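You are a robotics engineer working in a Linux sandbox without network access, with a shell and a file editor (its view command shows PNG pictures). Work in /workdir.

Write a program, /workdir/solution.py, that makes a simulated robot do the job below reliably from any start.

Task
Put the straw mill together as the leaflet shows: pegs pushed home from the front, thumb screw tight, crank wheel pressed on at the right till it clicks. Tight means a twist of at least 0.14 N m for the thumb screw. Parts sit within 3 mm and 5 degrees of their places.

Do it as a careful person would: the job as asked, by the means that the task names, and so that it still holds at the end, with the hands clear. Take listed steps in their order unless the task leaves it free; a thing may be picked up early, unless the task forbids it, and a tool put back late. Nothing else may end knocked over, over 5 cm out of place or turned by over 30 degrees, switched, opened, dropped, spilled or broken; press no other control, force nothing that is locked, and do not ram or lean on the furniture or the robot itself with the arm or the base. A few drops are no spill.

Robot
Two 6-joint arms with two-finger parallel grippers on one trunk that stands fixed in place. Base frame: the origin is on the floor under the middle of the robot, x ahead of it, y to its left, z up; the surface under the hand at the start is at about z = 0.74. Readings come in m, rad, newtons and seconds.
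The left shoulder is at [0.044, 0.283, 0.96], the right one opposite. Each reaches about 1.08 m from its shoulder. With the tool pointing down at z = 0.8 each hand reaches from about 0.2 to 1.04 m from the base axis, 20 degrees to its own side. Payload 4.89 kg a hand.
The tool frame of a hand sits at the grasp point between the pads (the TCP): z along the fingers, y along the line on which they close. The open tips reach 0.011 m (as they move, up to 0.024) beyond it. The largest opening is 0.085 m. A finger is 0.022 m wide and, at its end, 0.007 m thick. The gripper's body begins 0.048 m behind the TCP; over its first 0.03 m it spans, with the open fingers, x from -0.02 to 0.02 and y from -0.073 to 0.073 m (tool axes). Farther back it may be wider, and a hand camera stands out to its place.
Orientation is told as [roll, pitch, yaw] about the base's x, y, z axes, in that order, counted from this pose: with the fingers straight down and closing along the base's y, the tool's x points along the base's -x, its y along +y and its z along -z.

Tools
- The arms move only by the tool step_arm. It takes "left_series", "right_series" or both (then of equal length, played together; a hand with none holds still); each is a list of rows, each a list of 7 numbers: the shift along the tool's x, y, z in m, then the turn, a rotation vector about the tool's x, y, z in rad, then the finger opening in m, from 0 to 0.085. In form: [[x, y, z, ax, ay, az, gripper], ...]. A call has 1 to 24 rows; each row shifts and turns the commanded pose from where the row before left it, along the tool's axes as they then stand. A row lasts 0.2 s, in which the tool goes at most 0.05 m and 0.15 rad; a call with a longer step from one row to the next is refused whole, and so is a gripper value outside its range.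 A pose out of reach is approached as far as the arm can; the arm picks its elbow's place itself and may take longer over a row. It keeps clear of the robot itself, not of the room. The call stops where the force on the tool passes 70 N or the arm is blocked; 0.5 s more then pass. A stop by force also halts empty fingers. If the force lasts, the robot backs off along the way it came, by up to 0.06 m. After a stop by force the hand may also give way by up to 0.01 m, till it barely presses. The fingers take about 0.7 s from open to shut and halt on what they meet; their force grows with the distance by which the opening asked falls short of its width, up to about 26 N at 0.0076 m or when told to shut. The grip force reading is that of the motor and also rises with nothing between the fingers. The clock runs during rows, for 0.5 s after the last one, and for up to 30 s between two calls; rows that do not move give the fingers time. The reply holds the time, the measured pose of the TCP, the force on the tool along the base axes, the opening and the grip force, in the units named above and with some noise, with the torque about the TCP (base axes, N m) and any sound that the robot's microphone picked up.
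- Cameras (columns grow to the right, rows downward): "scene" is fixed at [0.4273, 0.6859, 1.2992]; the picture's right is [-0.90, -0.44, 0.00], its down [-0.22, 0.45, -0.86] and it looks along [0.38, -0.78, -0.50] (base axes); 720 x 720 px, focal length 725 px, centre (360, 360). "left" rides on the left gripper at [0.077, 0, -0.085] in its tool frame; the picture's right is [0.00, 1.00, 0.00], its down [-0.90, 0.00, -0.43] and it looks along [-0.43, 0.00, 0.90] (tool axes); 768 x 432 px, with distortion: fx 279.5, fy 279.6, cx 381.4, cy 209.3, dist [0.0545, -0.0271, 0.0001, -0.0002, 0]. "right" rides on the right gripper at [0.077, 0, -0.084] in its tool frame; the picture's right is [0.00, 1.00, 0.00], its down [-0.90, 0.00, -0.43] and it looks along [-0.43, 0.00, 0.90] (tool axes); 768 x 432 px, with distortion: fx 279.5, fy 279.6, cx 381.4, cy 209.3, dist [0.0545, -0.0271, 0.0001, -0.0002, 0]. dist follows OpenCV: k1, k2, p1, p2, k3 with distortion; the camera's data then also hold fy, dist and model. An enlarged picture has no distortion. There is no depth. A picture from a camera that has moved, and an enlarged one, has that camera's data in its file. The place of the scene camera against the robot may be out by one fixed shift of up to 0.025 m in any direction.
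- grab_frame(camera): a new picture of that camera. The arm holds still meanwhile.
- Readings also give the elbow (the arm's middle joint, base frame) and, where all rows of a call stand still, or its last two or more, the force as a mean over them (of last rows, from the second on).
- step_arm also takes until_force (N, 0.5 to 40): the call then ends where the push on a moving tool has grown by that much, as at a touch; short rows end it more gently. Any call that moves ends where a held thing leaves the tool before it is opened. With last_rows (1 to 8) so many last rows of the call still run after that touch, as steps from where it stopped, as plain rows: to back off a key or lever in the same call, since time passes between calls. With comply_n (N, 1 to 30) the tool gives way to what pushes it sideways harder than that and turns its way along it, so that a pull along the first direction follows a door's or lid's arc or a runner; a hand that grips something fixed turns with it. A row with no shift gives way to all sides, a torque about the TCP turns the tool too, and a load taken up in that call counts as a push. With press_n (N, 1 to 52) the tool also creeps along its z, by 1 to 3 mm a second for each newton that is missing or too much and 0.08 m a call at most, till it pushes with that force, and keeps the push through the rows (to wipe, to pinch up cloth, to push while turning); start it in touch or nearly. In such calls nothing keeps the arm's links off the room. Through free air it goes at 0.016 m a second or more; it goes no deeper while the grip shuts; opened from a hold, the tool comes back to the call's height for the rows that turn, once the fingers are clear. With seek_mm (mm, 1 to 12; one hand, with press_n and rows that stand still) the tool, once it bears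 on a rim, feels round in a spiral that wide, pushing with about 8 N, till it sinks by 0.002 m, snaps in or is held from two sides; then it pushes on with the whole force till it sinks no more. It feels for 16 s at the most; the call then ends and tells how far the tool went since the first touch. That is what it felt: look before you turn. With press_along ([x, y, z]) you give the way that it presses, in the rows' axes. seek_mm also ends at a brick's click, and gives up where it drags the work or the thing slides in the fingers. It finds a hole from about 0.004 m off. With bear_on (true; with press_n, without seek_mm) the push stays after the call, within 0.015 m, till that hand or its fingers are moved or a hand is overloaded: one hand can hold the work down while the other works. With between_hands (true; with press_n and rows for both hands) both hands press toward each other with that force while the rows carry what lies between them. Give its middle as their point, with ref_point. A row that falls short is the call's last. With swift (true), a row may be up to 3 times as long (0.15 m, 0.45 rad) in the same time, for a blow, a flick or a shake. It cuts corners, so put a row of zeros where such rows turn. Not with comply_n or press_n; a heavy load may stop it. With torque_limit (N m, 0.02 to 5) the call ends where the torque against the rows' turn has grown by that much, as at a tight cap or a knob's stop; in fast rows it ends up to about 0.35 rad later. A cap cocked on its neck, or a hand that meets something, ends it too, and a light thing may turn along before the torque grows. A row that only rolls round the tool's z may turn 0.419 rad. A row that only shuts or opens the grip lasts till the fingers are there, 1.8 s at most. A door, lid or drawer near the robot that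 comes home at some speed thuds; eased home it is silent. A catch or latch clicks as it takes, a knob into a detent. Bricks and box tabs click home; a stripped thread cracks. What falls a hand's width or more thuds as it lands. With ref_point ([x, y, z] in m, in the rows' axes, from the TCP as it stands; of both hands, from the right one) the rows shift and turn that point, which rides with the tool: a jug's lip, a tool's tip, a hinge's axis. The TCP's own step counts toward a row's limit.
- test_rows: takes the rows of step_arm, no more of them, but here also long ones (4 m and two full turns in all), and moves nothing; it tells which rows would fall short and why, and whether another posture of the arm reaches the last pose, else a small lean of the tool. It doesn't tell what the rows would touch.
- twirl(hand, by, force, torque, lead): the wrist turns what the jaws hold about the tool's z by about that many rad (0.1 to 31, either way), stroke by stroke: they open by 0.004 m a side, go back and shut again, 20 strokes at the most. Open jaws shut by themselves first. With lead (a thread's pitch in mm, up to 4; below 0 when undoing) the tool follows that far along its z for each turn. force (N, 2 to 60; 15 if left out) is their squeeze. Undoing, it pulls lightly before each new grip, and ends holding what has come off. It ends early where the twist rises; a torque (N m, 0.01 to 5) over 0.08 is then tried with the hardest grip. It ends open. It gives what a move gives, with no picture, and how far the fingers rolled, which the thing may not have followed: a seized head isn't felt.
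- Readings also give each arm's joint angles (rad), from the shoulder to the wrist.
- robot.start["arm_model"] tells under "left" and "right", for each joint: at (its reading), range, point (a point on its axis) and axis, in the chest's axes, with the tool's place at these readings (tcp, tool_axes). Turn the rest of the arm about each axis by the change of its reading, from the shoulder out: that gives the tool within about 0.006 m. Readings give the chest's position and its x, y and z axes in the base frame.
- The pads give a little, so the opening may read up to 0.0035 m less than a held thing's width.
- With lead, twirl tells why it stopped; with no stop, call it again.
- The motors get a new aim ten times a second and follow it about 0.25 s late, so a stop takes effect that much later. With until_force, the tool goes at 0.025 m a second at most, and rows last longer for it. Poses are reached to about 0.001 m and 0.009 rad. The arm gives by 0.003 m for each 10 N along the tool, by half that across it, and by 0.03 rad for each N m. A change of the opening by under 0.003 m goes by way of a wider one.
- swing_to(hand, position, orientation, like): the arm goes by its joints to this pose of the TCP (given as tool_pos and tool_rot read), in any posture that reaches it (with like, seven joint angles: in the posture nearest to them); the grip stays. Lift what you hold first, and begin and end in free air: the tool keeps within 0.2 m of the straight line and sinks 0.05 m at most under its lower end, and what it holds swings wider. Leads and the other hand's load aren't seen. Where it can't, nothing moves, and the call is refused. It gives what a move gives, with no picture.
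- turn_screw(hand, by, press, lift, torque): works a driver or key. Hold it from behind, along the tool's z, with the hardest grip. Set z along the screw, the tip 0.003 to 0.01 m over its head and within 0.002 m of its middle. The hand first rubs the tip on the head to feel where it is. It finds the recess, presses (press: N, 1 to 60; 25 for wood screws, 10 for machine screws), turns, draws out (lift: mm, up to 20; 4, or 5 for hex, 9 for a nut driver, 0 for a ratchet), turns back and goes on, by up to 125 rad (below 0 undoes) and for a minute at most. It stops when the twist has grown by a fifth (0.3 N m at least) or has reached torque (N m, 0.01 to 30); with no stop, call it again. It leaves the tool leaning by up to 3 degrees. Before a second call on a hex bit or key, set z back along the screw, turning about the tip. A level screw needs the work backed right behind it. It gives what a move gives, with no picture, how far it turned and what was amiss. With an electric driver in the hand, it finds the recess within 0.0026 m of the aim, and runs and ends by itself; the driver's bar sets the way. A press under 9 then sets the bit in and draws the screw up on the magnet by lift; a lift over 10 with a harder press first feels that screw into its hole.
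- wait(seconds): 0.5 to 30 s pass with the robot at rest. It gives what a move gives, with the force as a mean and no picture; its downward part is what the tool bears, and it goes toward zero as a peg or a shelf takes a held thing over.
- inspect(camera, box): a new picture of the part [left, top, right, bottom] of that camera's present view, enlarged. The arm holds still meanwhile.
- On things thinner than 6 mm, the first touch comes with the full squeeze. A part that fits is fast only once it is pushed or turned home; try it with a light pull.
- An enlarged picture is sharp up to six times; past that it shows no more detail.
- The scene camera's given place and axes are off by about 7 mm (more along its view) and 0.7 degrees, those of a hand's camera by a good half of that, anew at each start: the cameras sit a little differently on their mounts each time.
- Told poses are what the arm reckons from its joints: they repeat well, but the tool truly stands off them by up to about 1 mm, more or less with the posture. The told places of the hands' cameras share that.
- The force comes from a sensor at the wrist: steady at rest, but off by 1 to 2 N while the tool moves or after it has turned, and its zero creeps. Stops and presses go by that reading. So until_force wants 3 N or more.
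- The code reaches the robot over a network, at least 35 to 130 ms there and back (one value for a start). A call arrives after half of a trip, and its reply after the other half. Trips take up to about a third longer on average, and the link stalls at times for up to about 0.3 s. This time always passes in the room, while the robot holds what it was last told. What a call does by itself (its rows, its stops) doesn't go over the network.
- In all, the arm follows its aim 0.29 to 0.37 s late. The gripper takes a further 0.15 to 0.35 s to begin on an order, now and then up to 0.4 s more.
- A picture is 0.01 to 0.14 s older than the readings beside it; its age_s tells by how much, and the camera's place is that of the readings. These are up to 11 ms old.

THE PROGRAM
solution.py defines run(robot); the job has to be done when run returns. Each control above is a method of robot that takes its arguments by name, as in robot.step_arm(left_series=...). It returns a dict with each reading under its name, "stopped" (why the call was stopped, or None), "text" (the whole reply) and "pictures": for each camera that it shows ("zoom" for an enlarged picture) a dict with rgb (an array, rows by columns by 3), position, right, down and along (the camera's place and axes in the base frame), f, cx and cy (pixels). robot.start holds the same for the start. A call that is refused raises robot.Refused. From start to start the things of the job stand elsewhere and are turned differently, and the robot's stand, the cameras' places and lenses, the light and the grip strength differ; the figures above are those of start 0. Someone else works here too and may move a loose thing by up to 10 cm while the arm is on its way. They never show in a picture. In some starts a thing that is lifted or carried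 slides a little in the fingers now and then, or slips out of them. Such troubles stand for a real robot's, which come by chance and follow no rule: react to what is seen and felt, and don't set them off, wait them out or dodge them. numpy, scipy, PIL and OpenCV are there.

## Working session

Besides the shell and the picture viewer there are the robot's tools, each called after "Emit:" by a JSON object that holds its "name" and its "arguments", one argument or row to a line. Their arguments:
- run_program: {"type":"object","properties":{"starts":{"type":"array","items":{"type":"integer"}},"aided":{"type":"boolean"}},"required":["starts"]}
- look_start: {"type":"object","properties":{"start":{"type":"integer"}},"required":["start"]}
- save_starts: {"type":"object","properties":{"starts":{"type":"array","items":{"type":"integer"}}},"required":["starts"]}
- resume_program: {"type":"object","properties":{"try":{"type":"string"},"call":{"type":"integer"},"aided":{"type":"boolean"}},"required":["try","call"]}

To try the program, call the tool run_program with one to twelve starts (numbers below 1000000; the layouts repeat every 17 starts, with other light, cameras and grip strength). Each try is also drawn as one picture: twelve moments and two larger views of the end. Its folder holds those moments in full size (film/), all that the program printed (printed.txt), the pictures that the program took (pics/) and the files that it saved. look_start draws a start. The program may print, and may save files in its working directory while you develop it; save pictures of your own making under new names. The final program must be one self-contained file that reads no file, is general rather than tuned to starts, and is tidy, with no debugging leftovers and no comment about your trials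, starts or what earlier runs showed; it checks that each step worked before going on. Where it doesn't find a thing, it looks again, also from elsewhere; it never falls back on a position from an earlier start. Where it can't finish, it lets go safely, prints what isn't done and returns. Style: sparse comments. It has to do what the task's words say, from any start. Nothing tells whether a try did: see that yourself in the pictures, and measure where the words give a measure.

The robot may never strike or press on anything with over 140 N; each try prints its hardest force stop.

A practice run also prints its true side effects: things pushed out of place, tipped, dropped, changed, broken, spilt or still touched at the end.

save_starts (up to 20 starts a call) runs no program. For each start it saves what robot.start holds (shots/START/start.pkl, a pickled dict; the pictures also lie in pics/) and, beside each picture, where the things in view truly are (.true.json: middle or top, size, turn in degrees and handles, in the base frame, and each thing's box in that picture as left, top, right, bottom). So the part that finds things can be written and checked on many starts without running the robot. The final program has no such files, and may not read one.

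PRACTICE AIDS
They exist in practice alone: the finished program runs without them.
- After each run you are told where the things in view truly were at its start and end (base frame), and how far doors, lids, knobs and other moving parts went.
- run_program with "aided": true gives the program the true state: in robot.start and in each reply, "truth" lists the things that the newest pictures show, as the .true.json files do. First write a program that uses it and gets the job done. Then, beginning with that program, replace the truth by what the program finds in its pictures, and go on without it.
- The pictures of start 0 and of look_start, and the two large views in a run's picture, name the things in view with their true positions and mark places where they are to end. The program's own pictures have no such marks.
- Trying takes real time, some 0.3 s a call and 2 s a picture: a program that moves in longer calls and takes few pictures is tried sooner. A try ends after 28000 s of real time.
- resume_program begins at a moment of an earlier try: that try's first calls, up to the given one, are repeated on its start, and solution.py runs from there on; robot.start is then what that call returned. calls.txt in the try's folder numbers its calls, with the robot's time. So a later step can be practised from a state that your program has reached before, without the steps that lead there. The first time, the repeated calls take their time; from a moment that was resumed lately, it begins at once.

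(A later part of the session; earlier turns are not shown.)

```bash
cd /workdir && cat src/h_bench.py
```

```text
# ---------------------------------------------------------------- the bench

class Bench:
    """What stands on the table, and the looking that finds it."""

    def __init__(self, rig):
        self.rig, self.mill = rig, None
        self.fixtures, self.loose, self.mounted = [], [], {}
        self.clutter = np.zeros((0, 3))

    def things(self, but=None):
        return [b for b in (*self.fixtures, *self.mounted.values(), *self.loose) if b is not but]

    def obstacles(self, hand, but=None):
        return Obstacles(self.things(but) + self.rig.other(hand).bodies(), self.clutter)

    def move(self, hand, goal):
        rows = route(hand, goal, self.obstacles(hand))
        if rows is None:
            raise Setback(f'no clear way for the {hand.side} arm')
        if not hand.play(rows):
            raise Setback(f'the {hand.side} arm was stopped on its way: {self.rig.state["stopped"]}')
        hand.resync(0.3)

    def park(self, hand):
        if norm(hand.T[:3, 3] - hand.home[:3, 3]) > 0.02:
            self.move(hand, hand.home)

    def travel(self, hand, goal):
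        self.park(self.rig.other(hand))
        self.move(hand, goal)

    def face(self, hand, target, distance, heading=0.0, lean=(0, 0), above=0.0):
        """Brings a hand's camera to bear on the target, if there is room for that."""
        obstacles = Obstacles(self.things(), self.clutter)
        for farther in (1, 1.15, 1.3, 1.5):
            for T in vantages(hand, target, distance * farther, heading, lean):
                if T[2, 3] > TABLE + above and obstacles.arm_gap(hand, T) > 0.025:
                    self.travel(hand, T)
                    return True
        return False

    def overlook(self, targets, heading=0.0):
        """Wide views of the targets from high above, each by the nearer hand."""
        views = []
        for hand in self.rig.hands:
            for target in targets:
                nearer = norm(target - hand.shoulder) <= norm(target - self.rig.other(hand).shoulder)
                if nearer and self.face(hand, target, 0.44, heading, above=0.32):
                    views.append(self.rig.photo(hand.side))
        return views

    def find_mill(self):
        views = []
        for x, y in ((0.8, 0.12), (0.55, 0.2), (0.9, 0.4), (0.5, 0.5)):
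            views += self.overlook(np.array([(x, -y, TABLE), (x, y, TABLE)]))
            chart = Chart(views, (0.3, -0.7), (1.2, 0.7), 5 * MM)
            for _, T in chart.search('mill', turned(Z, range(0, 180, 15)), 3):
                self.mill = Body('mill', T).loosen(T, (0.02, 0.02, MM), (0, 0, 0.2))
                fit(views, [self.mill], [self.mill.slack], blurs=(8, 5))
                if self.calibrate(views) > 0.75:
                    self.fixtures.append(self.mill)
                    return views
                for slack in [*self.rig.mounts.values(), *(v.slack for v in views)]:
                    slack.x = np.zeros(6)
        raise Setback("the mill's frame was not found")

    def calibrate(self, views, blurs=(4, 2.5, 1.5)):
        """Fits the mill together with the mounts of the hands' cameras."""
        slacks = [self.mill.slack] + [self.rig.mounts[h.side] for h in self.rig.hands]
        fit(views, [self.mill], slacks, blurs=blurs)
        fit(views, [self.mill], slacks + [v.slack for v in views], blurs=(1, 0.5, 0.3))
        return support(views, self.mill)[0]

    def align_scene(self):
        for hand in self.rig.hands:
            hand.home = resting_pose(hand, self.rig.eye(None)[:3, 3], self.mill.middle)
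        for hand in self.rig.hands:
            self.park(hand)
        wide, mount = self.rig.photo('scene'), self.rig.mounts['scene']
        for trace in trace_all([wide], [self.mill], [], MM):
            du, dv = trace.best_shift(40)
            mount.x[3:5] += dv / wide.f, -du / wide.f
        close = self.rig.shoot(None, apply(self.mill.T, self.mill.shape.corners), 0.02)
        fit([wide, close], [self.mill], [mount], blurs=(1.5, 1, 0.5, 0.3))
        note('scene', support([close], self.mill), mount.x * 1000)  #dbg
        return wide

    def find_leaflet(self, views):
        """The leaflet stands behind the mill and faces its front, which the bare frame does not tell."""
        M = self.mill.T
        chart = Chart(views, M[:2, 3] - 0.55, M[:2, 3] + 0.55, 7 * MM, [self.mill])
        slope = turn(X * np.radians(53.5))
        headings = turned(Z, [a + b for a in (0, 180) for b in range(-16, 17, 4)])
        found = []
        for score, T in chart.search('leaflet', [pose(R=M[:3, :3]) @ h @ slope for h in headings], 6):
            leaflet = Body('leaflet', T).loosen(T, (0.03, 0.03, 0.5 * MM), (0.01, 0, 0.1), T @ inv(slope))
            fit(views, [leaflet], [leaflet.slack], [self.mill], (10, 6, 3, 1.5))
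            found.append((score + support(views, leaflet, [self.mill], 1.0)[0], leaflet))
        score, leaflet = max(found, key=lambda f: f[0])
        note('leaflet', [round(f[0], 2) for f in found], leaflet.T[:2, 3])  #dbg
        if score < 0.9:
            return False
        if apply(inv(M), leaflet.middle)[1] < 0:
            self.mill.loosen(pose((TABLE - M[2, 3]) * Z) @ M @ turn(Z * np.pi), (0.01, 0.01, MM), (0, 0, 0.05))
        self.fixtures.append(leaflet)
        return True

    def around_mill(self, heading=0.0):
        spots = [(0.32, 0.12), (0.32, -0.12), (0.1, -0.2), (0.1, 0.2)]
        return self.overlook(apply(self.mill.T, [(s * x, y, 0) for s in (1, -1) for x, y in spots]), heading)

    def survey(self):
        views = self.find_mill() + self.around_mill()
        self.calibrate(views)
        scene = self.align_scene()
        if not self.find_leaflet(views + [scene]):
            views += self.overlook(apply(self.mill.T, [(x, y, 0) for x in (-0.2, 0.2) for y in (-0.35, 0.35)]))
            if not self.find_leaflet(views + [scene]):
                raise Setback('the leaflet was not found')
        close = self.close_views()
        self.calibrate(views + close, (2.5, 1.5))
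        note('calib', support(close, self.mill), len(close), self.mill.T[:3, 3] * 1000, *[self.rig.mounts[h.side].x * 1000 for h in self.rig.hands])  #dbg
        self.find(views, [step.kind for step in STEPS] + ['block'])
        self.map_table(views)

    def close_views(self):
        views, corners = [], apply(self.mill.T, self.mill.shape.corners)
        for hand in self.rig.hands:
            for heading, lean in ((-90, (15, 20)), (0, (35, 0)), (0, (0, 0)), (90, (15, -20))):
                if self.face(hand, self.mill.middle, 0.25, heading, lean):
                    views.append(self.rig.shoot(hand, corners, 0.02))
        return views

    def registered(self, views):
        """The views, with each camera's place adjusted to the mill as it shows in the picture."""
        for view in views:
            view.slack = Slack(1.5 * MM, 0.002)
        fit(views, [self.mill], [v.slack for v in views], self.things(), (1, 0.5, 0.25))
        return views

    def round_mill(self):
        views = self.close_views()
        return self.registered(views + [self.rig.shoot(None, apply(self.mill.T, self.mill.shape.corners), 0.02)])

    def glance(self, hand, part):
        corners = apply(part.T, part.shape.corners)
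        return self.registered([self.rig.shoot(hand, corners, 0.03), self.rig.shoot(None, corners, 0.05)])

    def search(self, kinds):
        """Looks the table over anew, from one side after another, until the first of these kinds is all there."""
        for heading in (0, 50, -50):
            views = self.around_mill(heading)
            self.loose = [part for part in self.loose if self.refit(views, part)]
            missing = collections.Counter(kinds) - collections.Counter(part.kind for part in self.loose)
            missing = self.find(views, list(missing.elements()), True)
            self.map_table(views)
            note('search', heading, missing)  #dbg
            if kinds[0] not in missing:
                return

    def chart(self, views):
        corners = apply(self.mill.T, list(itertools.product((-0.56, 0.56), (-0.34, 0.34), (0,))))
        return Chart(views, corners.min(0), corners.max(0), 2.5 * MM, self.things())

    def candidates(self, chart, kind, stances):
        """Bodies that both the colours and the edges speak for, each with a score."""
        for score, T in chart.search(kind, [h @ s for s in stances for h in headings(kind, s)], 7):
            body = Body(kind, T).loosen(T, 5 * MM, (0.01, 0.01, 0.15))
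            views = [v for v in chart.views if v.holds(v.project(body.middle), 20)]
            views = sorted(views, key=lambda v: norm(v.T[:3, 3] - body.middle) / v.f)[:5]
            fit(views, [body], [body.slack], self.things(), (3, 1.5, 0.6))
            share, samples = support(views, body, self.things())
            if share > 0.62 and samples > 60 and score > 0.3:
                yield share + score / 2, body

    def find(self, views, kinds, any_stance=False):
        """Adds things of these kinds from the views, and returns the kinds that it did not find."""
        chart, missing = self.chart(views), list(kinds)
        found = [c for kind in sorted(set(kinds))
                 for c in self.candidates(chart, kind, STANCES[kind][:None if any_stance else 1])]
        for score, body in sorted(found, key=lambda c: -c[0]):
            skin = apply(body.T, body.shape.skin)
            shared = max(np.mean(b.shape.distance(apply(inv(b.T), skin)) < -MM) for b in self.things()
                         if {b.kind, body.kind} != {'screw', 'block'})
            if body.kind in missing and shared < 0.1:
                note('found', body.kind, score, body.middle * 1000)  #dbg
                missing.remove(body.kind)
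                (self.fixtures if body.kind == 'block' else self.loose).append(body)
                if 'roller' in body.kind and chart.bare(apply(body.T, [(0, -0.03, 0), (0, 0.03, 0)])).max() < 0.5:
                    self.fixtures.append(Body('cradle', pose((TABLE + 25 * MM - body.T[2, 3]) * Z) @ body.T))
        return missing

    def map_table(self, views):
        """Notes how far the table goes, and takes whatever else hides its green top for a low obstacle."""
        chart = self.chart(views)
        bare = ndimage.binary_opening(chart.level(0)[0][0] > 0.7, iterations=6)
        top = cv2.fillConvexPoly(np.zeros(bare.shape, np.uint8), cv2.convexHull(np.argwhere(bare)[:, ::-1]), 1)
        inland = ndimage.distance_transform_edt(top) * chart.cell
        self.spots = np.dstack([chart.grid, inland])[::8, ::8].reshape(-1, 4)
        filled, layers = inland > 0.01, []
        for height in np.arange(5, 21, 5) * MM:
            colours, bare = chart.level(height)
            filled = ndimage.binary_opening(filled & (bare < 0.4) & (colours.sum(0) > 0.5), np.ones((4, 4)))
            layers.append(chart.grid[filled] + height * Z)
        self.clutter = np.vstack(layers)

    def stations(self, part, stances, count=4):
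        """Free places to set the part down: spread out, away from the table's edge and within easy reach."""
        taken = cKDTree(Obstacles(self.things(part), self.clutter).points[::3, :2])
        spots, inland = self.spots[:, :3], self.spots[:, 3]
        room = np.minimum(taken.query(spots[:, :2])[0], inland - 0.01) - part.shape.radius
        reach = np.max([norm(spots - h.shoulder) for h in self.rig.hands], axis=0)
        cost = np.where(room > 0.012, 2 * reach + norm(spots - part.middle) - 8 * np.minimum(room, 0.04), np.inf)
        places = []
        while count and cost.min() < np.inf:
            spot, count = spots[cost.argmin()], count - 1
            cramped = 2 * ramp(room[cost.argmin()], 0.04, 0.012)
            cost[norm(spots - spot) < 0.13] = np.inf
            for T in (h @ s for s in stances for h in turned(Z, range(0, 360, 30))):
                places.append(on_table(pose(spot - apply(T, part.shape.middle) * [1, 1, 0]) @ T, 1.5 + cramped))
        return places

    def at_rest(self, part):
        """The part's pose, levelled and put at the height of what it lies on, if it is that near to such a pose."""
        T = part.T
        up = max([*np.eye(3), *-np.eye(3)], key=lambda axis: T[2, :3] @ axis)
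        if 'roller' in part.kind:
            T, up = T @ turn(X * -np.arctan2(T[2, 1], T[2, 2])), Z
        if T[2, :3] @ up > np.cos(0.1):
            about = pose(part.shape.middle)
            T = T @ about @ turn(np.cross(up, T[2, :3])) @ inv(about)
        floors = {'cradle': 5 * MM, 'block': 4 * MM, 'mill': 14 * MM}
        under = [floors[b.kind] for b in self.fixtures
                 if b.kind in floors and (np.abs(apply(inv(b.T), part.middle)) < b.shape.hi)[:2].all()]
        rise = TABLE + max(under, default=0) - apply(T, part.shape.corners)[:, 2].min()
        return pose(rise * Z) @ T if abs(rise) < 4 * MM else T

    def refit(self, views, part):
        """Fits a loose part afresh. Tells whether it is there."""
        part.loosen(self.at_rest(part), (5 * MM, 5 * MM, 0.3 * MM), (0.005, 0.005, 0.15))
        fit(views, [part], [part.slack], self.things(), (3, 1.5, 0.7, 0.3))
        note('  refit', part.kind, support(views, part, self.things()), part.slack.x * 1000); len(views) > 1 or show(views[0], [part], self.things())  #dbg
        return support(views, part, self.things())[0] > 0.65

    def relocate(self, hand, part):
        if not self.refit([self.rig.shoot(hand, apply(part.T, part.shape.corners), 0.015)], part):
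            self.loose.remove(part)
            raise Setback(f'the {part.kind} is not where it was')

    def seize(self, part, leg):
        hand, opening = leg.hand, leg.hand.opening
        hand.set_opening(leg.width - 0.012 - 0.4 * MM * abs(leg.skew))
        note('  closed', hand.width * 1000, float(hand.read('gripper_force')), hand.force, (inv(part.T @ leg.grip) @ hand.T)[:3, 3] * 1000)  #dbg
        if not -(4 + 0.4 * abs(leg.skew)) * MM < hand.width - leg.width < 2 * MM:
            hand.set_opening(opening)
            raise Setback(f'the fingers did not close on the {part.kind} as they should')
        self.loose.remove(part)
        hand.load, hand.grip = part, inv(part.T) @ hand.T

    def sight(self, hand, spot=None):
        """Fits the held part and, near the given spot, the mill as this hand sees it. Returns the mill's pose."""
        part, T, pads = hand.load, hand.T @ inv(hand.grip), hand.T @ pose(0.016 * Z)
        part.loosen(T, 0, 0)
        mill, points = Body('mill', self.mill.T), apply(T, part.shape.corners)
        others = self.things(self.mill) + [mill, part]
        snapshot(self, 'sight', hand, spot)  #dbg
        if spot is None:
            views = [self.rig.shoot(hand, points)]
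        else:
            points = np.vstack([points, spot])
            views = [self.rig.shoot(hand, points, 0.04), self.rig.shoot(None, points, 0.05)]
            mill.loosen(mill.T, MM, 0.003, pose(spot))
            views[1].slack = Slack(2 * MM, 0.002)
            fit(views, [mill], [mill.slack, views[1].slack], others, (1, 0.5, 0.25))

        def refine(start, freedom):
            part.loosen(start, np.array([freedom, 1, freedom]) * 0.5 * MM, np.array([1, freedom, 1]) * 0.005, pads)
            fit(views, [part], [part.slack], others)
            return support(views, part, others)[0], part.T

        if support(views, part, others)[1] < 25:
            note('  blind')  #dbg
            return mill.T
        share, found = refine(T, 1 if spot is None else 4)
        if share < 0.8:
            slid = [pads @ pose(np.array([x, 0, z]) * MM) @ A @ inv(pads) @ T for A in turned(Y, range(-30, 31, 5))
                    for x, z in ((0, 0), (-5, 0), (5, 0), (0, -5), (0, 5))]
            slid.sort(key=lambda S: -support(views, part.loosen(S, 0, 0), others, 1.5)[0])
            other = max((refine(S, 8) for S in slid[:4]), key=lambda pair: pair[0])
            note('  slid?', share, other[0])  #dbg
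            if other[0] > share + 0.04:
                share, found = other
        part.loosen(found, 0, 0)
        note('  sight', part.kind, *[support([v], part, others) for v in views], (inv(pads) @ found @ inv(T) @ pads)[:3, 3] * 1000, rotvec(inv(pads) @ found @ inv(T) @ pads) * 1000, *([] if spot is None else ['mill', *[support([v], mill, others) for v in views], mill.slack.x[:3] * 1000])); [show(v, [part, mill], others) for v in views]  #dbg
        if share < 0.55:
            raise Setback(f'the {part.kind} is not seen in the fingers')
        hand.grip = inv(part.T) @ hand.T
        return mill.T

    def examine(self, views, part):
        """Fits a part in the mill. Tells whether it is well seen; if not, its pose is left as it was."""
        T = part.T
        part.loosen(T, 2 * MM, 0.04)
        fit(views, [part], [part.slack], self.things(), (2, 1, 0.5, 0.25))
        share, samples = support(views, part, self.things())
        note('  examine', part.kind, share, samples, (inv(self.mill.T) @ part.T)[:3, 3] * 1000, np.degrees(part.slack.x[3:] @ self.mill.T[:3, :3])); len(views) > 2 or [show(v, [part, self.mill], self.things()) for v in views]  #dbg
        seen = share > 0.7 and samples > 60
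        part.loosen(part.T if seen else T, 0, 0)
        return seen
```

```bash
cd /workdir && cat src/j_fitting.py src/k_job.py src/y_dev.py src/probe5.py src/probe8.py
```

```text
# ---------------------------------------------------------------- setting parts in

class Fitting:
    """A hand at work on the seat of one part."""

    def __init__(self, bench, hand, step, place):
        self.bench, self.hand, self.step, self.place = bench, hand, step, place
        self.mill = bench.mill.T
        self.goal = pose(step.way * place.short) @ inv(self.mill) @ place.T
        self.way = self.mill[:3, :3] @ step.way
        self.mouth = apply(self.mill, self.goal[:3, 3] + Z * step.entry)

    def tool(self, shift):
        return self.mill @ pose(shift) @ self.goal @ self.hand.grip

    def outside(self, distance):
        return self.tool(-distance * self.step.way)

    @property
    def to_go(self):
        return (self.outside(0) - self.hand.T)[:3, 3] @ self.way

    def look(self):
        self.mill = self.bench.sight(self.hand, self.mouth)
        if not self.place.admits(self.hand, self.bench.obstacles(self.hand)):
            raise Setback(f'the {self.step.name} has shifted too far in the fingers')

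    def bring(self):
        self.bench.travel(self.hand, self.tool(self.step.standoff))
        self.look()
        self.hand.line(self.tool(self.step.entry), 0.006)

    def take_hold(self, part, leg):
        """Grips a part that is already some way in."""
        hand = self.hand
        hand.grip = leg.grip
        hand.set_opening(leg.width + self.place.margin)
        self.bench.travel(hand, self.tool(self.step.standoff))
        hand.line(self.tool(self.step.entry), 0.006)
        views = self.bench.glance(hand, part)
        self.bench.examine(views, part)
        self.mill = self.bench.rig.eye(hand) @ inv(views[0].T) @ self.bench.mill.T
        out = self.step.errors(inv(self.bench.mill.T) @ part.T)[0]
        if not hand.line(self.outside(out), 4 * MM, until_force=6):
            raise Setback(f'the fingers met something on the way to the {self.step.name}')
        self.bench.seize(part, leg)
        hand.grip = inv(self.mill @ pose(-out * self.step.way) @ self.goal) @ hand.T

    def enter(self, phase):
        """Goes over the rim in a small spiral, so that an edge that catches comes free."""
        u, v, way = np.roll(self.step.way, 1), np.roll(self.step.way, 2), self.step.way
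        self.hand.line(self.outside(self.step.depth + 1.5 * MM), 2 * MM)
        note('  aim', (self.outside(self.step.depth) - self.hand.T)[:3, 3] @ self.mill[:3, :3] * 1000)  #dbg
        k = np.linspace(0, 1, 24)
        radii, angles = np.interp(k, (0.15, 0.6, 0.85, 1), (0, 1.2, 1.2, 0)) * MM, 19 * k + phase
        outs = self.step.depth - np.interp(k, (0, 0.15, 1), (-0.5, 1.5, 4)) * MM
        shifts = [r * (np.cos(a) * u + np.sin(a) * v) - out * way for r, a, out in zip(radii, angles, outs)]
        return self.hand.play([self.tool(shift) for shift in shifts], until_force=14)

    def is_home(self):
        if self.step.kind == 'wheel':
            return self.bench.rig.clicked
        return self.to_go < self.place.short + 1.5 * MM

    def insert(self):
        for attempt in range(6):
            self.look()
            if self.to_go < self.step.depth - 2 * MM or self.enter(attempt):
                note('  entered', (self.step.depth - self.to_go) * 1000, self.hand.force)  #dbg
                force = 6 + attempt * (4 if self.step.kind == 'wheel' else 2)
                end = self.place.short or min(self.to_go, 0) - 3 * MM
                self.hand.line(self.outside(end), 2.5 * MM, until_force=force)
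            note('  in', (self.outside(0) - self.hand.T)[:3, 3] @ self.mill[:3, :3] * 1000, self.hand.force, bool(self.bench.rig.state['stopped']), self.bench.rig.heard)  #dbg
            if self.is_home():
                return
            self.hand.shift(-5 * MM * self.way, 5 * MM)
        raise Setback(f'the {self.step.name} does not go in')

    def release(self):
        part, self.hand.load = self.hand.load, None
        self.bench.loose.append(part.loosen(self.bench.mill.T @ self.goal, 0, 0))
        if self.step.kind == 'screw':
            winder = Winder(self.hand, self.bench.obstacles(self.hand, part))
            try:
                winder.tighten()
            finally:
                part.loosen(pose(-winder.sunk * Z) @ part.T, 0, 0)
                winder.let_go(0.0)
        else:
            self.hand.set_opening(self.hand.width + self.place.margin + MM)

    def withdraw(self):
        entry, standoff = self.tool(self.step.entry), self.tool(self.step.standoff)
        if within(self.hand.aim, self.outside(self.to_go), 0.015, 0.6) and self.to_go < self.step.depth + 0.01:
            self.hand.play(straight(self.hand.aim, entry, 0.01) + straight(entry, standoff, 0.01))


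class Winder:
    """Turns the thumb screw down about its own axis, in strokes as long as the arm allows."""
    PITCH, TIGHT, PRESS = 1.25 * MM, 0.14, 1.2 * MM

    def __init__(self, hand, obstacles):
        self.hand, self.start, self.shut, self.open = hand, hand.aim, hand.opening, hand.width + 9 * MM
        self.axis = pose((hand.T @ inv(hand.grip))[:3, 3])
        self.angle = self.sunk = 0.0

        def free(angle):
            q, lowest = hand.ik(self.tool(angle, 0)), self.tool(angle, 8 * MM)
            return (q[2] > 0.25 and abs(q[5]) < 2.8 and abs(q[5] - hand.q[5] - angle * hand.mirror[1]) < 1
                    and obstacles.gap(gripper(self.open), lowest) > 0 and obstacles.link_gap(hand, q) > 0.01)

        self.first, self.last = (s * 0.1 * len(list(itertools.takewhile(free, s * np.arange(0.1, 6, 0.1)))) for s in (-1, 1))
        note('  strokes', self.first, self.last)  #dbg

    def tool(self, angle, sunk):
        return self.axis @ pose(-sunk * Z, rot(-angle * Z)) @ inv(self.axis) @ self.start

    def swing(self, to, pitch=0.0, **options):
        angles = np.r_[np.linspace(self.angle, to, int(abs(to - self.angle) / 0.13) + 2), to]
        depths = self.sunk + (angles - self.angle) * pitch / (2 * np.pi)
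        press = self.PRESS if self.hand.opening == self.shut else 0.0
        poses = [self.tool(a, d + press) for a, d in zip(angles, depths)]
        free = self.hand.play(poses, **options)
        reached = np.argmin([offset(T, self.hand.aim)[1] for T in poses])
        self.angle, self.sunk = angles[reached], depths[reached]
        return free

    def let_go(self, back_to):
        self.hand.set_opening(self.open)
        self.swing(back_to)

    def twist(self):
        """Turns on in small steps from a fresh grip, and returns the greatest torque felt."""
        self.let_go(max(self.first, (self.first + self.last) / 2 - 0.4))
        zero, felt = max(self.hand.read('moment')[2], 0), [0]
        self.hand.set_opening(self.shut)
        for angle in np.arange(self.angle, min(self.angle + 0.85, self.last), 0.08)[1:]:
            self.swing(angle)
            felt.append(self.hand.read('moment')[2] - zero)
            note('  twist', float(zero), self.hand.read('moment') * 100, self.hand.force)  #dbg
            if np.mean(felt[-2:]) > 1.8 * self.TIGHT:
                break
        return max(felt)

    def tighten(self):
        for _ in range(50):
            free = self.swing(self.last, self.PITCH, torque_limit=0.1)
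            HOOK()  #dbg
            note('  stroke', self.sunk * 1000, free, self.hand.width * 1000, self.hand.force, self.hand.read('moment') * 100)  #dbg
            if not free and self.twist() > 1.4 * self.TIGHT:
                return
            if self.sunk > 0.011:
                break
            self.let_go(self.first)
            self.hand.set_opening(self.shut)
        raise Setback('the thumb screw does not get tight')


# ---------------------------------------------------------------- the job

class Job:
    def __init__(self, robot):
        self.rig = Rig(robot)
        self.bench = Bench(self.rig)
        self.fittings = collections.Counter()

    def plan(self, part, sources, targets, legs):
        obstacles = Obstacles(self.bench.things(part), self.bench.clutter)
        return Planner(self.rig.hands, part, sources, targets, obstacles).first_leg(legs)

    def choose(self, step):
        """The part to take for this step, and the first leg of its way."""
        bench, plans = self.bench, []
        parts, screens = [b for b in bench.loose if b.kind == step.kind], [bench.mill, *bench.mounted.values()]
        for part in parts:
            T = inv(bench.mill.T) @ part.T
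            if step.begun(T):
                places = seats(step, bench.mill.T, screens, [step.nearest_goal(T)])
                leg = self.plan(part, places, places, 1)
                if leg:
                    note('replan', step.name, leg.hand.side, float(leg.cost), leg.target.short)  #dbg
                    return part, leg
                if not step.way[2]:
                    raise Setback(f'no way was found to push the {step.name} on')
        for legs, stances, count in ((1, 0, 0), (2, 1, 4), (3, None, 2)):
            for part in parts:
                T = part.loosen(bench.at_rest(part), 0, 0).T
                targets = seats(step, bench.mill.T, screens) + bench.stations(part, STANCES[part.kind][:stances], count)
                leg = self.plan(part, [on_table(T), on_table(T, 0.7, 7 * MM)], targets, legs)
                plans += [(part, leg)] if leg else []
            if any(leg.cost < 6 * legs for _, leg in plans):
                break
        if not plans:
            raise Setback(f'no way was found to bring the {step.name} to its place' if parts else f'no {step.kind} is seen')
        part, leg = min(plans, key=lambda plan: plan[1].cost); note('plan', step.name, leg.hand.side, float(leg.cost), 'seat' if leg.target.seat else leg.target.T[:3, 3] * 1000, leg.target.short, leg.grip[:3, 3] * 1000, leg.width * 1000, leg.skew)  #dbg
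        return min(plans, key=lambda plan: plan[1].cost)

    def pick(self, part, leg):
        """Takes the part up. Returns False, with empty fingers, if it lies otherwise than the plan assumed."""
        bench, hand, planned = self.bench, leg.hand, part.T @ leg.grip
        hand.set_opening(leg.width + leg.source.margin)
        bench.travel(hand, planned @ pose(-HOVER * Z))
        bench.relocate(hand, part)
        tool = part.T @ leg.grip
        if not within(tool, planned, 4 * MM, 0.07):
            return False
        try:
            hand.line(tool @ pose(-0.035 * Z), 0.01)
            if not hand.line(tool, 4 * MM, until_force=6):
                raise Setback(f'the fingers met something on the way to the {part.kind}')
            bench.seize(part, leg)
        except Setback:
            hand.line(tool @ pose(-HOVER * Z))
            raise
        hand.shift(LIFT * Z)
        return True

    def set_down(self, hand, place):
        bench, part, tool = self.bench, hand.load, place.T @ hand.grip
        bench.travel(hand, pose(LIFT * Z) @ tool)
        hand.line(pose(0.015 * Z) @ tool, 0.01)
        hand.line(pose(-2 * MM * Z) @ tool, 1.5 * MM, until_force=4)
        note('  down', (hand.T - tool)[:3, 3] * 1000, hand.force)  #dbg
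        bench.loose.append(part.loosen(place.T, 0, 0))
        hand.load = None
        hand.set_opening(hand.width + place.margin + MM)
        hand.line(hand.aim @ pose(-HOVER * Z), 0.012)
        bench.relocate(hand, part)

    def mount(self, step, part, leg):
        bench, hand = self.bench, leg.hand
        fitting = Fitting(bench, hand, step, leg.target)
        self.fittings[step] += 1
        try:
            if leg.source.seat:
                fitting.take_hold(part, leg)
            else:
                bench.sight(hand)
                fitting.bring()
            fitting.insert()
            fitting.release()
        finally:
            fitting.withdraw()
        if not bench.examine(bench.glance(hand, part), part) and not bench.examine(bench.round_mill(), part):
            raise Setback(f'the {step.name} is not seen in its place')

    def free_hands(self):
        """Sets down whatever is still held."""
        for hand in self.rig.hands:
            if hand.load:
                part, obstacles = hand.load, Obstacles(self.bench.things(), self.bench.clutter)
                part.loosen(hand.T @ inv(hand.grip), 0, 0)
                places = self.bench.stations(part, STANCES[part.kind], 6)
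                places.sort(key=lambda p: p.cost + offset(p.T, part.T)[1])
                place = next((p for p in places if p.admits(hand, obstacles)), None)
                if place is None:
                    raise Setback(f'there is no room to set the {part.kind} down')
                self.set_down(hand, place)

    def advance(self, step):
        """Brings the step's part one leg on, and counts the step as done if the part then sits in its place."""
        bench = self.bench
        if not self.settle(step, step.kind not in ('screw', 'wheel')):
            part, leg = self.choose(step)
            if not leg.source.seat and not self.pick(part, leg):
                return
            if leg.target.seat:
                self.mount(step, part, leg)
                self.settle(step, True)
            else:
                self.set_down(leg.hand, leg.target)

    def sits(self, step, part):
        """A peg that keeps rolling in its hole is in the end left as it lies."""
        return step.seated(inv(self.bench.mill.T) @ part.T, step.kind != 'peg' or self.fittings[step] < 6)

    def settle(self, step, fast):
        for part in self.bench.loose:
            if fast and part.kind == step.kind and self.sits(step, part):
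                self.bench.loose.remove(part)
                self.bench.mounted[step] = part
                return True
        return False

    def carry_out(self, step):
        troubled = False
        for _ in range(14):
            try:
                checkpoint(self, troubled=troubled)  #dbg
                if troubled:
                    self.free_hands()
                    self.bench.search([s.kind for s in STEPS if s not in self.bench.mounted])
                self.advance(step)
                troubled = False
            except Setback as setback:
                note('SETBACK', setback)  #dbg
                print(f'{step.name}: {setback}')
                troubled = True
            if step in self.bench.mounted:
                return
        raise Setback(f'the {step.name} could not be put in')

    def check(self):
        """Looks the whole mill over, and takes back the steps whose parts no longer sit right."""
        views = self.bench.round_mill()
        for step, part in list(self.bench.mounted.items()):
            self.bench.examine(views, part)
            if not self.sits(step, part):
                self.bench.loose.append(self.bench.mounted.pop(step))

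    def undone(self):
        return [step for step in STEPS if step not in self.bench.mounted]

    def assemble(self):
        for _ in range(3):
            for step in self.undone():
                self.carry_out(step)
            self.check()
            if not self.undone():
                return

    def stand_back(self):
        self.free_hands()
        for hand in self.rig.hands:
            self.bench.park(hand)


import pickle, time
np.set_printoptions(precision=1, suppress=True, linewidth=200)
LOG, PICS, CALLS = [], [], [0]
def note(*a):
    line = f'[{CALLS[0]}] ' + ' '.join(f'{v:.2f}' if isinstance(v, float) else '(' + ' '.join(f'{u:.2f}' if isinstance(u, float) else str(u) for u in v) + ')' if isinstance(v, tuple) else str(v) for v in a)
    with open('log.txt', 'a') as f:
        f.write(line + '\n')
_call = Rig.call
def call(self, name, **kw):
    CALLS[0] += 1
    r = _call(self, name, **kw)
    if name == 'inspect':
        PICS.append((kw['camera'], r['pictures']['zoom'], {k: v for k, v in self.state.items() if k != 'pictures'}))
    with open('replies.txt', 'a') as f:
        f.write(f'[{CALLS[0]}] {name} ' + str({k: (len(v) if 'series' in k else v) for k, v in kw.items()}) + '\n' + r['text'] + '\n\n')
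    return r
Rig.call = call
def show(view, bodies, others=()):
    im = view.rgb[:, :, ::-1].clip(0, 255).astype(np.uint8).copy()
    for t in trace_all([view], bodies, others, 0.001):
        gap, bel, W = t.match(0.0004)
        for p, b in zip(view.project(W), bel):
            cv2.circle(im, tuple(int(x) for x in p * 16), 14, (255, 255, 0) if b > .3 else (255, 0, 255), -1, cv2.LINE_AA, 4)
    cv2.imwrite(f'o{CALLS[0]:03d}{"s" if im.shape[0] > 600 else "h"}.jpg', im)
SNAPS = []
def HOOK(): pass
def frozen(b):
    def plain(b): return (b.kind, b.T.tolist())
    rig = b.rig
    return dict(calls=CALLS[0], mounts={k: m.x.tolist() for k, m in rig.mounts.items()}, fixtures=[plain(x) for x in b.fixtures], loose=[plain(x) for x in b.loose],
                 mounted=[plain(x) for x in b.mounted.values()], steps=[STEPS.index(x) for x in b.mounted], clutter=b.clutter.astype(np.float32), spots=b.spots.astype(np.float32), arm_model=rig.state['arm_model'],
                 hands=[(h.opening, h.load and plain(h.load), None if h.grip is None else h.grip.tolist(), h.camera.tolist(), h.aim.tolist()) for h in rig.hands],
                 lenses={k: {**v, 'rgb': v['rgb'].shape} for k, v in rig.lenses.items()}, state={k: v for k, v in rig.state.items() if k != 'pictures'})
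def snapshot(b, what, hand, arg):
    SNAPS.append((what, hand and hand.side, arg, len(PICS), {**frozen(b), 'clutter': np.zeros((0, 3)), 'spots': np.zeros((0, 4))}))
def checkpoint(job, **extra):
    b = job.bench
    if b.mill is None or not hasattr(b, 'spots'): return
    pickle.dump({**frozen(b), 'extra': extra}, open(f'ck{CALLS[0]:03d}.pkl', 'wb'))
def thaw(robot, s):
    class Proxy:
        start = {**s['state'], 'pictures': {k: {**v, 'rgb': np.zeros(v['rgb'], np.uint8)} for k, v in s['lenses'].items()}}
        def __getattr__(self, k): return getattr(robot, k)
    job = Job(Proxy())
    def body(x): return Body(x[0], np.array(x[1]))
    b = job.bench
    for k, x in s['mounts'].items(): job.rig.mounts[k].x = np.array(x)
    b.fixtures, b.loose, b.mounted = ([body(x) for x in s[k]] for k in ('fixtures', 'loose', 'mounted'))
    b.mounted = dict(zip([STEPS[i] for i in s.get('steps', range(10))], b.mounted))
    b.mill, b.clutter, b.spots = b.fixtures[0], s['clutter'].astype(float), s['spots'].astype(float)
    for h, (o, load, grip, cam, aim) in zip(job.rig.hands, s['hands']):
        h.opening, h.load, h.grip, h.camera, h.aim = o, load and body(load), grip and np.array(grip), np.array(cam), np.array(aim)
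    for h in job.rig.hands: h.home = resting_pose(h, job.rig.eye(None)[:3, 3], b.mill.middle)
    job.extra = s.get('extra')
    return job
def restore(robot, blob):
    import base64, zlib
    s = pickle.loads(zlib.decompress(base64.b64decode(blob)))
    CALLS[0] = s['calls']
    return thaw(robot, s)
def tail(rig):
    return [l[:90] for l in rig.state['text'].split('\n') if not l.startswith(('left_', 'right_', 'clock', 'chest', 'left joints', 'right joints'))]

def run(robot):
    job = restore(robot, BLOB) if BLOB else Job(robot)
    try:
        if not BLOB:
            job.bench.survey()
        elif job.extra.get('troubled'):
            job.free_hands()
            job.bench.search([s.kind for s in job.undone()])
        job.assemble()
    except Setback as e:
        note('GIVEN UP', e); print(e)
    finally:
        checkpoint(job)
        pickle.dump((robot.start, PICS, SNAPS), open('survey.pkl', 'wb'))
    job.stand_back()
    note('END', [s.name for s in job.undone()], time.process_time())

def run(robot):
    global HOOK
    job = restore(robot, BLOB); b = job.bench
    def HOOK():
        pegs = [p for p in b.mounted.values() if p.kind == 'peg']
        v = b.registered([job.rig.shoot(None, np.vstack([apply(p.T, p.shape.corners) for p in pegs]), 0.01)])
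        for p in pegs: b.examine(v, p)
    if job.extra.get("troubled"): b.search([s.kind for s in job.undone()])
    for step in job.undone()[:2]: job.carry_out(step)
    job.check()
```

```bash
cd /workdir/dev && cat lib.py p4.py q1.py ed.py sum.sh lg.sh; cat mkck.py
```

```text
import glob,os,json,pickle,sys
_src=''.join(open(f).read() for f in sorted(glob.glob('/workdir/src/[a-m]_*.py')))
open('/workdir/dev/_all.py','w').write(_src)
exec(compile(_src,'/workdir/dev/_all.py','exec'))
np.set_printoptions(precision=2,suppress=True,linewidth=170)
def draw(view,bodies,others=(),k=1):
    im=cv2.resize(view.rgb[:,:,::-1].clip(0,255).astype(np.uint8),None,fx=k,fy=k,interpolation=cv2.INTER_CUBIC)
    for t in trace_all([view],bodies,others,0.001):
        gap,bel,W=t.match(0.0004)
        for p,b in zip(view.project(W),bel):
            cv2.circle(im,tuple(int(x) for x in ((p+.5)*k-.5)*16),12,(255,255,0) if b>.3 else (255,0,255),-1,cv2.LINE_AA,4)
    return im
def sheet(ims,cols,name='a'):
    h=max(i.shape[0] for i in ims); w=max(i.shape[1] for i in ims)
    ims=[cv2.copyMakeBorder(i,0,h-i.shape[0],0,w-i.shape[1],cv2.BORDER_CONSTANT) for i in ims]
    while len(ims)%cols: ims.append(ims[0]*0)
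    cv2.imwrite(f'/workdir/views/{name}.png',np.vstack([np.hstack(ims[i:i+cols]) for i in range(0,len(ims),cols)]))
def dims(views,body,slacks,others=(),fixed=(),blur=0.0004,round_axis=None):
    """least squares offsets of each distinct face coordinate"""
    idx={id(s):6*i for i,s in enumerate(slacks)}; n0=6*len(slacks); keys={}; rows=[]
    vals=[sorted(set(np.abs(body.shape.edges[np.abs(body.shape.edges[:,3+a])<1e-6][:,a]*1000).round(2))) for a in range(3)]
    for t in trace_all(views,[body],others,0.002):
        terms,gap,w=t.equations(blur)
        g=terms[2][1][:,:3]@body.pivot[:3,:3].T@body.T[:3,:3]
        E=body.shape.edges
        for i in range(len(gap)):
            r={}
            for s,J in terms:
                if id(s) in idx:
                    for j in range(6): r[idx[id(s)]+j]=J[i,j]
            e=E[norm(E[:,:3]-t.P[i]).argmin()]
            if round_axis is None:
                if np.abs(e[3:6]).max()>0.9999:
                  for a in range(3):
                    key=('xyz'[a],round(abs(e[a])*1000,2))
                    if abs(e[3+a])<1e-6 and key not in fixed: r[n0+keys.setdefault(key,len(keys))]=g[i,a]*(np.sign(e[a]) or 1)
            else:
                ax=round_axis; p=t.P[i]; rad=p-(p@ax)*ax
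                rim=abs(unit(g[i])@ax)>0.01
                if rim:
                    key=('a',round(e[:3]@ax*1000,1),round(norm(e[:3]-(e[:3]@ax)*ax)*1000,0))
                    if key[:2] not in fixed: r[n0+keys.setdefault(key,len(keys))]=g[i]@ax
                key=('r',round(norm((e[:3]-(e[:3]@ax)*ax) if rim else rad)*1000,1),0)
                if key[:2] not in fixed: r[n0+keys.setdefault(key,len(keys))]=g[i]@unit(rad)
            rows.append((r,gap[i],w[i]))
    N=n0+len(keys); J=np.zeros((len(rows),N))
    for i,(r,_,_) in enumerate(rows):
        for k,v in r.items(): J[i,k]=v
    gap=np.array([r[1] for r in rows]); w=np.array([r[2] for r in rows])
    prior=np.r_[np.concatenate([s.sigma for s in slacks]),np.full(len(keys),0.002)]**-2.
    H=np.diag(prior)+J.T@(J*w[:,None]); x=np.linalg.solve(H,J.T@(gap*w)-prior*np.r_[np.concatenate([s.x for s in slacks]),np.zeros(len(keys))])
    sd=np.sqrt(np.diag(np.linalg.inv(H)))
    print(body.kind,'; '.join(f'{k[0]}{k[1]}{"/%d"%k[2] if len(k)>2 else ""}->{k[1]+x[n0+keys[k]]*1000:.2f}({sd[n0+keys[k]]*1000:.2f})' for k in sorted(keys) if sd[n0+keys[k]]<0.0005))
NAMES={'long pale roller':'pale roller','short dark roller':'dark roller','brass saddle':'saddle','beech bridge':'bridge','locking peg':'peg','straw guide':'guide','thumb screw':'screw','crank wheel':'wheel','screw block':'block'}
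def truth(s):
    T={}
    for c in ['scene','left','right']:
        for t in json.load(open(f'/workdir/shots/{s%17}/pics/000_{c}.true.json'))['things']: T[(t['name'],tuple(t['centre']))]=t
    out=[]
    for t in T.values():
        if t['name'] in NAMES:
            k=NAMES[t['name']]; R=rot(Z*np.radians(t['yaw']+(180 if 'roller' in k else 0)))
            out.append(Body(k,pose(np.array(t['centre'])-R@SHAPES[k].middle,R)))
    return out
def true_mill(s):
    T=pickle.load(open('/workdir/dev/mills.pkl','rb'))[s%17]
    if s%17==15: return pose([.84,-.08,.74],rot(-Z*np.pi/2))
    if s%17==9: return pose([.73,.19,.74])
    return pose([min((.84,.89),key=lambda v:abs(v-T[0,3])),min((-.03,-.08,-.13),key=lambda v:abs(v-T[1,3])),.74],rot(-Z*np.pi/2))
import time
class Fake:
    class Refused(Exception): pass
    def __init__(s,start): s.start=start
def fake_rig(s): return Rig(Fake(pickle.load(open(f'/workdir/shots/{s}/start.pkl','rb'))))
def note(*a): print(*a)
def load_survey(folder,n=20):
    start,log=pickle.load(open(f'/workdir/runs/{folder}/survey.pkl','rb'))[:2]
    s=int(folder.split('start')[1]); rig=Rig(Fake(start)); views=[]; scene=[]
    for side,p,st in log[:n]:
        rig.state=st
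        (scene if side=='scene' else views).append(View(p,rig.mounts[side],[b for h in rig.hands for b in h.bodies()]))
    b=Bench(rig); M=true_mill(s); b.mill=Body('mill',M).loosen(M,(.02,.02,.001),(0,0,.2)); b.fixtures=[b.mill]; b.calibrate(views); b.find_leaflet(views[:10])
    return s,b,views,scene
_dev=open('/workdir/src/y_dev.py').read()
exec(_dev[_dev.index('def thaw'):_dev.index('def restore')])
def snapshot(*a): pass
def checkpoint(*a,**k): pass
SHOWN=[]
def show(v,bodies,others=()): SHOWN.append(draw(v,bodies,others))
def cases(folder,what=None):
    """yields (call, what, job, hand, arg, views): rig.photo replays the recorded pictures"""
    start,pics,snaps=pickle.load(open(f'/workdir/runs/{folder}/survey.pkl','rb'))
    for j,(w,side,arg,i,s) in enumerate(snaps):
        if what and w!=what: continue
        job=thaw(Fake(None),s); rig=job.rig; views=[]
        for cam,p,st in pics[i:i+3]:
            if st['clock']>s['state']['clock']+1.5 and views and not np.allclose(st[f'{side}_tool_pos'],s['state'][f'{side}_tool_pos'],atol=4e-4): break
            rig.state=st; views.append(View(p,rig.mounts[cam],[b for h in rig.hands for b in h.bodies()]))
        queue=list(views); rig.photo=lambda *a,queue=queue: queue.pop(0)
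        yield s['calls'],w,job,side and rig.hands[side=='left'],arg,views
from lib import *
import lib
lib.note=lambda *a:None
for f in sys.argv[1:]:
    S=pickle.load(open(f,'rb')); job=thaw(Fake(None),S); b=job.bench; M=b.mill.T; out=[]
    for st in job.undone():
        t=time.time(); txt=''
        try:
            for k in range(4):
                part,leg=job.choose(st); p,q=part.T@leg.grip,leg.target.T@leg.grip
                if leg.cost>3.3 or k: txt+=f" {leg.hand.side[0]}{leg.cost:.1f}{'^'*int((leg.target.short or 0)*250+.1)} {np.degrees(np.arccos(-p[2,2]*.99999)):.0f}/{np.degrees(np.arccos(-q[2,2]*.99999)):.0f} w{leg.width*1000:.0f}{'k'*bool(leg.skew)}"
                part.loosen(leg.target.T,0,0)
                if leg.target.seat: break
        except Setback: txt+=' ----'; part=[q for q in b.loose if q.kind==st.kind][0]
        if txt: out.append(f'{st.name[:2]}{txt} {time.time()-t:.0f}s')
        b.loose.remove(part); b.mounted[st]=Body(st.kind,M@(pose(-.0077*Z) if st.kind=='screw' else np.eye(4))@st.goals[0])
    print(f.split('/')[-2:],M[:2,3],'|'.join(out),flush=True)
from lib import *
print(np.array([np.r_[[h.camera[:3,3]*1000 for h in fake_rig(s).hands]].ravel() for s in (0,1,2,3,4,5,8,9,18,26,43,1009)]))
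s=8; rig=fake_rig(s); M=true_mill(s); h=rig.hands[0]
fx=[Body('mill',M)]+[Body(st.kind,M@(pose(-.007*Z) if st.kind=='screw' else np.eye(4))@st.goals[len(st.goals)//2 if 'roller' in st.kind else 0]) for st in STEPS[:7]]
ob=Obstacles(fx,np.zeros((0,3)))
G=M@STEPS[7].goals[0]
def best(width,x0,zs,shifts,sign):
  for z in zs:   # height of the tip's middle above the guide's foot
    row=[]
    for shift in shifts:
        res=None
        for lean in np.arange(0,45,.5):
            R=rot(X*np.radians(lean))@rot(Z*sign*np.pi/2)@DOWN
            T=G@pose(np.array([x0,shift,z])*MM,R)@pose(-Z*tip_reach(width*MM))
            q=h.ik(pose(.012*Z)@T,strict=False)
            if q[2]>0.2:
                g,p=ob.nearest(gripper((width+8)*MM),T); res=f'{shift}: {lean:.1f} gap {g*1000:.1f} {apply(inv(T),p)*1000//1}'; break
        row.append(res)
    print(sign,width,z,*row,sep=' | ')
for sign in (-1,1):
  best(54,0,(13,19,24),(0,10,20,28),sign)
  best(5.4,24.3,(17,21,25),(0,10,20,28),sign)
def sub(p,*pairs):
    p='/workdir/src/'+p; s=open(p).read()
    for a,b in zip(pairs[::2],pairs[1::2]):
        assert s.count(a)==1,(p,a,s.count(a))
        s=s.replace(a,b)
    open(p,'w').write(s)
def between(p,a,b,new):
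    p='/workdir/src/'+p; s=open(p).read(); i=s.index(a); j=s.index(b,i) if b else len(s)
    open(p,'w').write(s[:i]+new+s[j:])
#!/bin/bash
for d in /workdir/runs/$1_*; do echo "== $(basename $d)"; grep -E "SETBACK|GIVEN|END|search|replan|Error" $d/log.txt | cut -c1-${3:-130} | head -${2:-12}; done
#!/bin/bash
awk -v a=$2 -v b=$3 -v w=${4:-150} '{c=substr($1,2)+0; if (c>=a && c<=b) print substr($0,1,w)}' /workdir/runs/$1/log.txt | tr -s ' '
from lib import *
import lib
lib.note=lambda *a:None
os.makedirs('cks',exist_ok=True)
CALLS=[0]; exec(_d:=open('/workdir/src/y_dev.py').read().split('SNAPS = []\n')[1].split('def snapshot')[0])
for f in sys.argv[1:]:
    s,b,views,scene=load_survey(f)
    miss=b.find(views[:10],[st.kind for st in STEPS]+['block']); b.map_table(views[:10]); print(s,miss,flush=True)
    pickle.dump(frozen(b),open(f'cks/{s%17}.pkl','wb'))
```

View /workdir/start0/pics/000_scene.png

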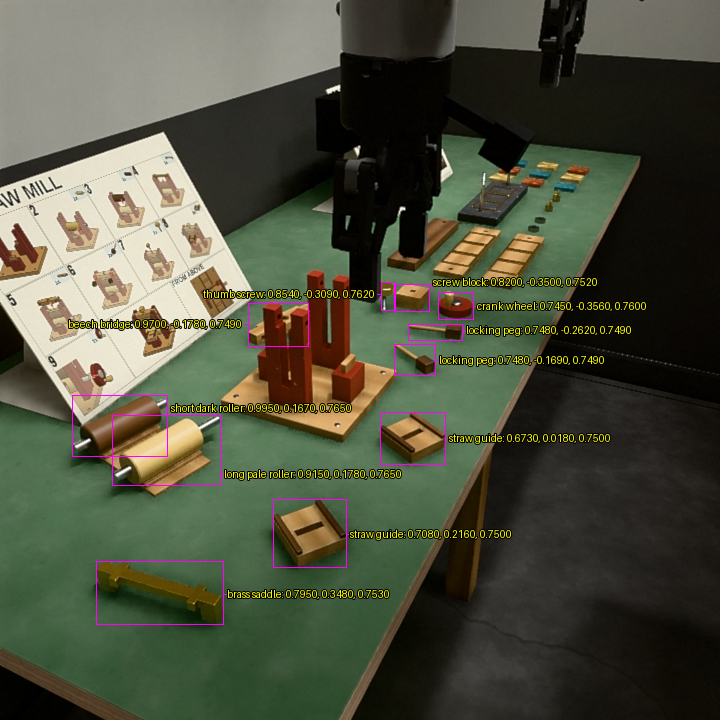

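```bash
cd /workdir/dev && python q1.py | tail -12; time python p4.py cks/8.pkl cks/4.pkl cks/6.pkl
```

```text
-1 | 54 | 13 | 0: 13.0 gap -10.7 [-43.  -5. -95.] | 10: 15.5 gap -11.9 [-43.  -3. -97.] | 20: 18.0 gap -12.0 [ -43.   -3. -102.] | 28: 19.5 gap -11.8 [ -42.   -5. -103.]
-1 | 54 | 19 | 0: 13.5 gap -7.5 [-18.   0. -82.] | 10: 15.5 gap -8.4 [-46.   4. -93.] | 20: 18.0 gap -11.0 [-43.  -1. -96.] | 28: 20.0 gap -11.9 [-42.   3. -97.]
-1 | 54 | 24 | 0: 13.5 gap -4.1 [-19.   0. -78.] | 10: 15.5 gap -4.4 [-50.  10. -89.] | 20: 18.0 gap -7.1 [-47.   5. -92.] | 28: 20.0 gap -9.1 [-45.  -5. -94.]
-1 | 5.4 | 17 | 0: 10.5 gap -4.7 [-13.  21. -62.] | 10: 13.0 gap -3.6 [-48. -11. -88.] | 20: 15.0 gap -5.9 [-49. -10. -91.] | 28: 17.0 gap -6.8 [-47. -10. -92.]
-1 | 5.4 | 21 | 0: 11.0 gap -4.7 [-13.  21. -58.] | 10: 13.0 gap -0.5 [-54. -15. -85.] | 20: 15.5 gap -3.1 [-51. -13. -88.] | 28: 17.0 gap -4.7 [-48. -11. -89.]
-1 | 5.4 | 25 | 0: 11.0 gap -3.9 [-14.  21. -54.] | 10: 13.0 gap 2.7 [-57. -17. -82.] | 20: 15.5 gap 0.2 [-53. -10. -84.] | 28: 17.0 gap -1.8 [-52. -13. -86.]
1 | 54 | 13 | 0: 13.0 gap -10.6 [ 16.  -1. -88.] | 10: 15.5 gap -7.9 [ 21.  -1. -91.] | 20: 18.0 gap -5.7 [ 26.   0. -97.] | 28: 19.5 gap -4.3 [  58.    0. -110.]
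1 | 54 | 19 | 0: 13.5 gap -7.5 [ 17.  -1. -82.] | 10: 15.5 gap -3.7 [ 23.  -1. -86.] | 20: 18.0 gap -1.4 [ 28.   0. -91.] | 28: 20.0 gap -0.9 [ 64.  -1. -94.]
1 | 54 | 24 | 0: 13.5 gap -4.1 [ 18.  -1. -78.] | 10: 15.5 gap -0.2 [ 24.  -1. -81.] | 20: 18.0 gap 2.3 [ 30.   0. -86.] | 28: 20.0 gap -1.2 [ 64.  -1. -94.]
1 | 5.4 | 17 | 0: 10.5 gap -4.7 [ 12. -22. -62.] | 10: 13.0 gap 0.3 [ 17. -31. -51.] | 20: 15.0 gap 2.2 [ 60.  15. -93.] | 28: 17.0 gap -0.1 [ 63.  12. -94.]
1 | 5.4 | 21 | 0: 11.0 gap -4.7 [ 12. -22. -58.] | 10: 13.0 gap 2.2 [ 19. -22. -60.] | 20: 15.5 gap 4.0 [ 60.  16. -91.] | 28: 17.0 gap 0.4 [ 63.  12. -93.]
1 | 5.4 | 25 | 0: 11.0 gap -3.9 [ 13. -22. -54.] | 10: 13.0 gap 3.1 [ 20. -22. -56.] | 20: 15.5 gap 6.2 [ 62.  19. -87.] | 28: 17.0 gap 2.2 [ 66.  15. -90.]
['cks', '8.pkl'] [ 0.89 -0.03] sa r3.5 30/30 w12 1s|br r7.2 14/14 w36k r1.2 30/30 w32 1s|ba ---- 20s|cr r4.0 40/50 w56 2s
['cks', '4.pkl'] [ 0.89 -0.08] pa l4.5^ 9/19 w40 5s|ba l11.1 0/0 w54 r7.9^^ 14/14 w54 23s|cr r3.9 40/52 w56 1s
['cks', '6.pkl'] [ 0.89 -0.13] pa r3.4 19/7 w40 3s|br r6.2 50/50 w32 1s|ba r5.9 8/8 w54 3s|cr r3.8 40/52 w56 1s
real	1m17.920s
user	2m16.711s
sys	0m1.764s
```

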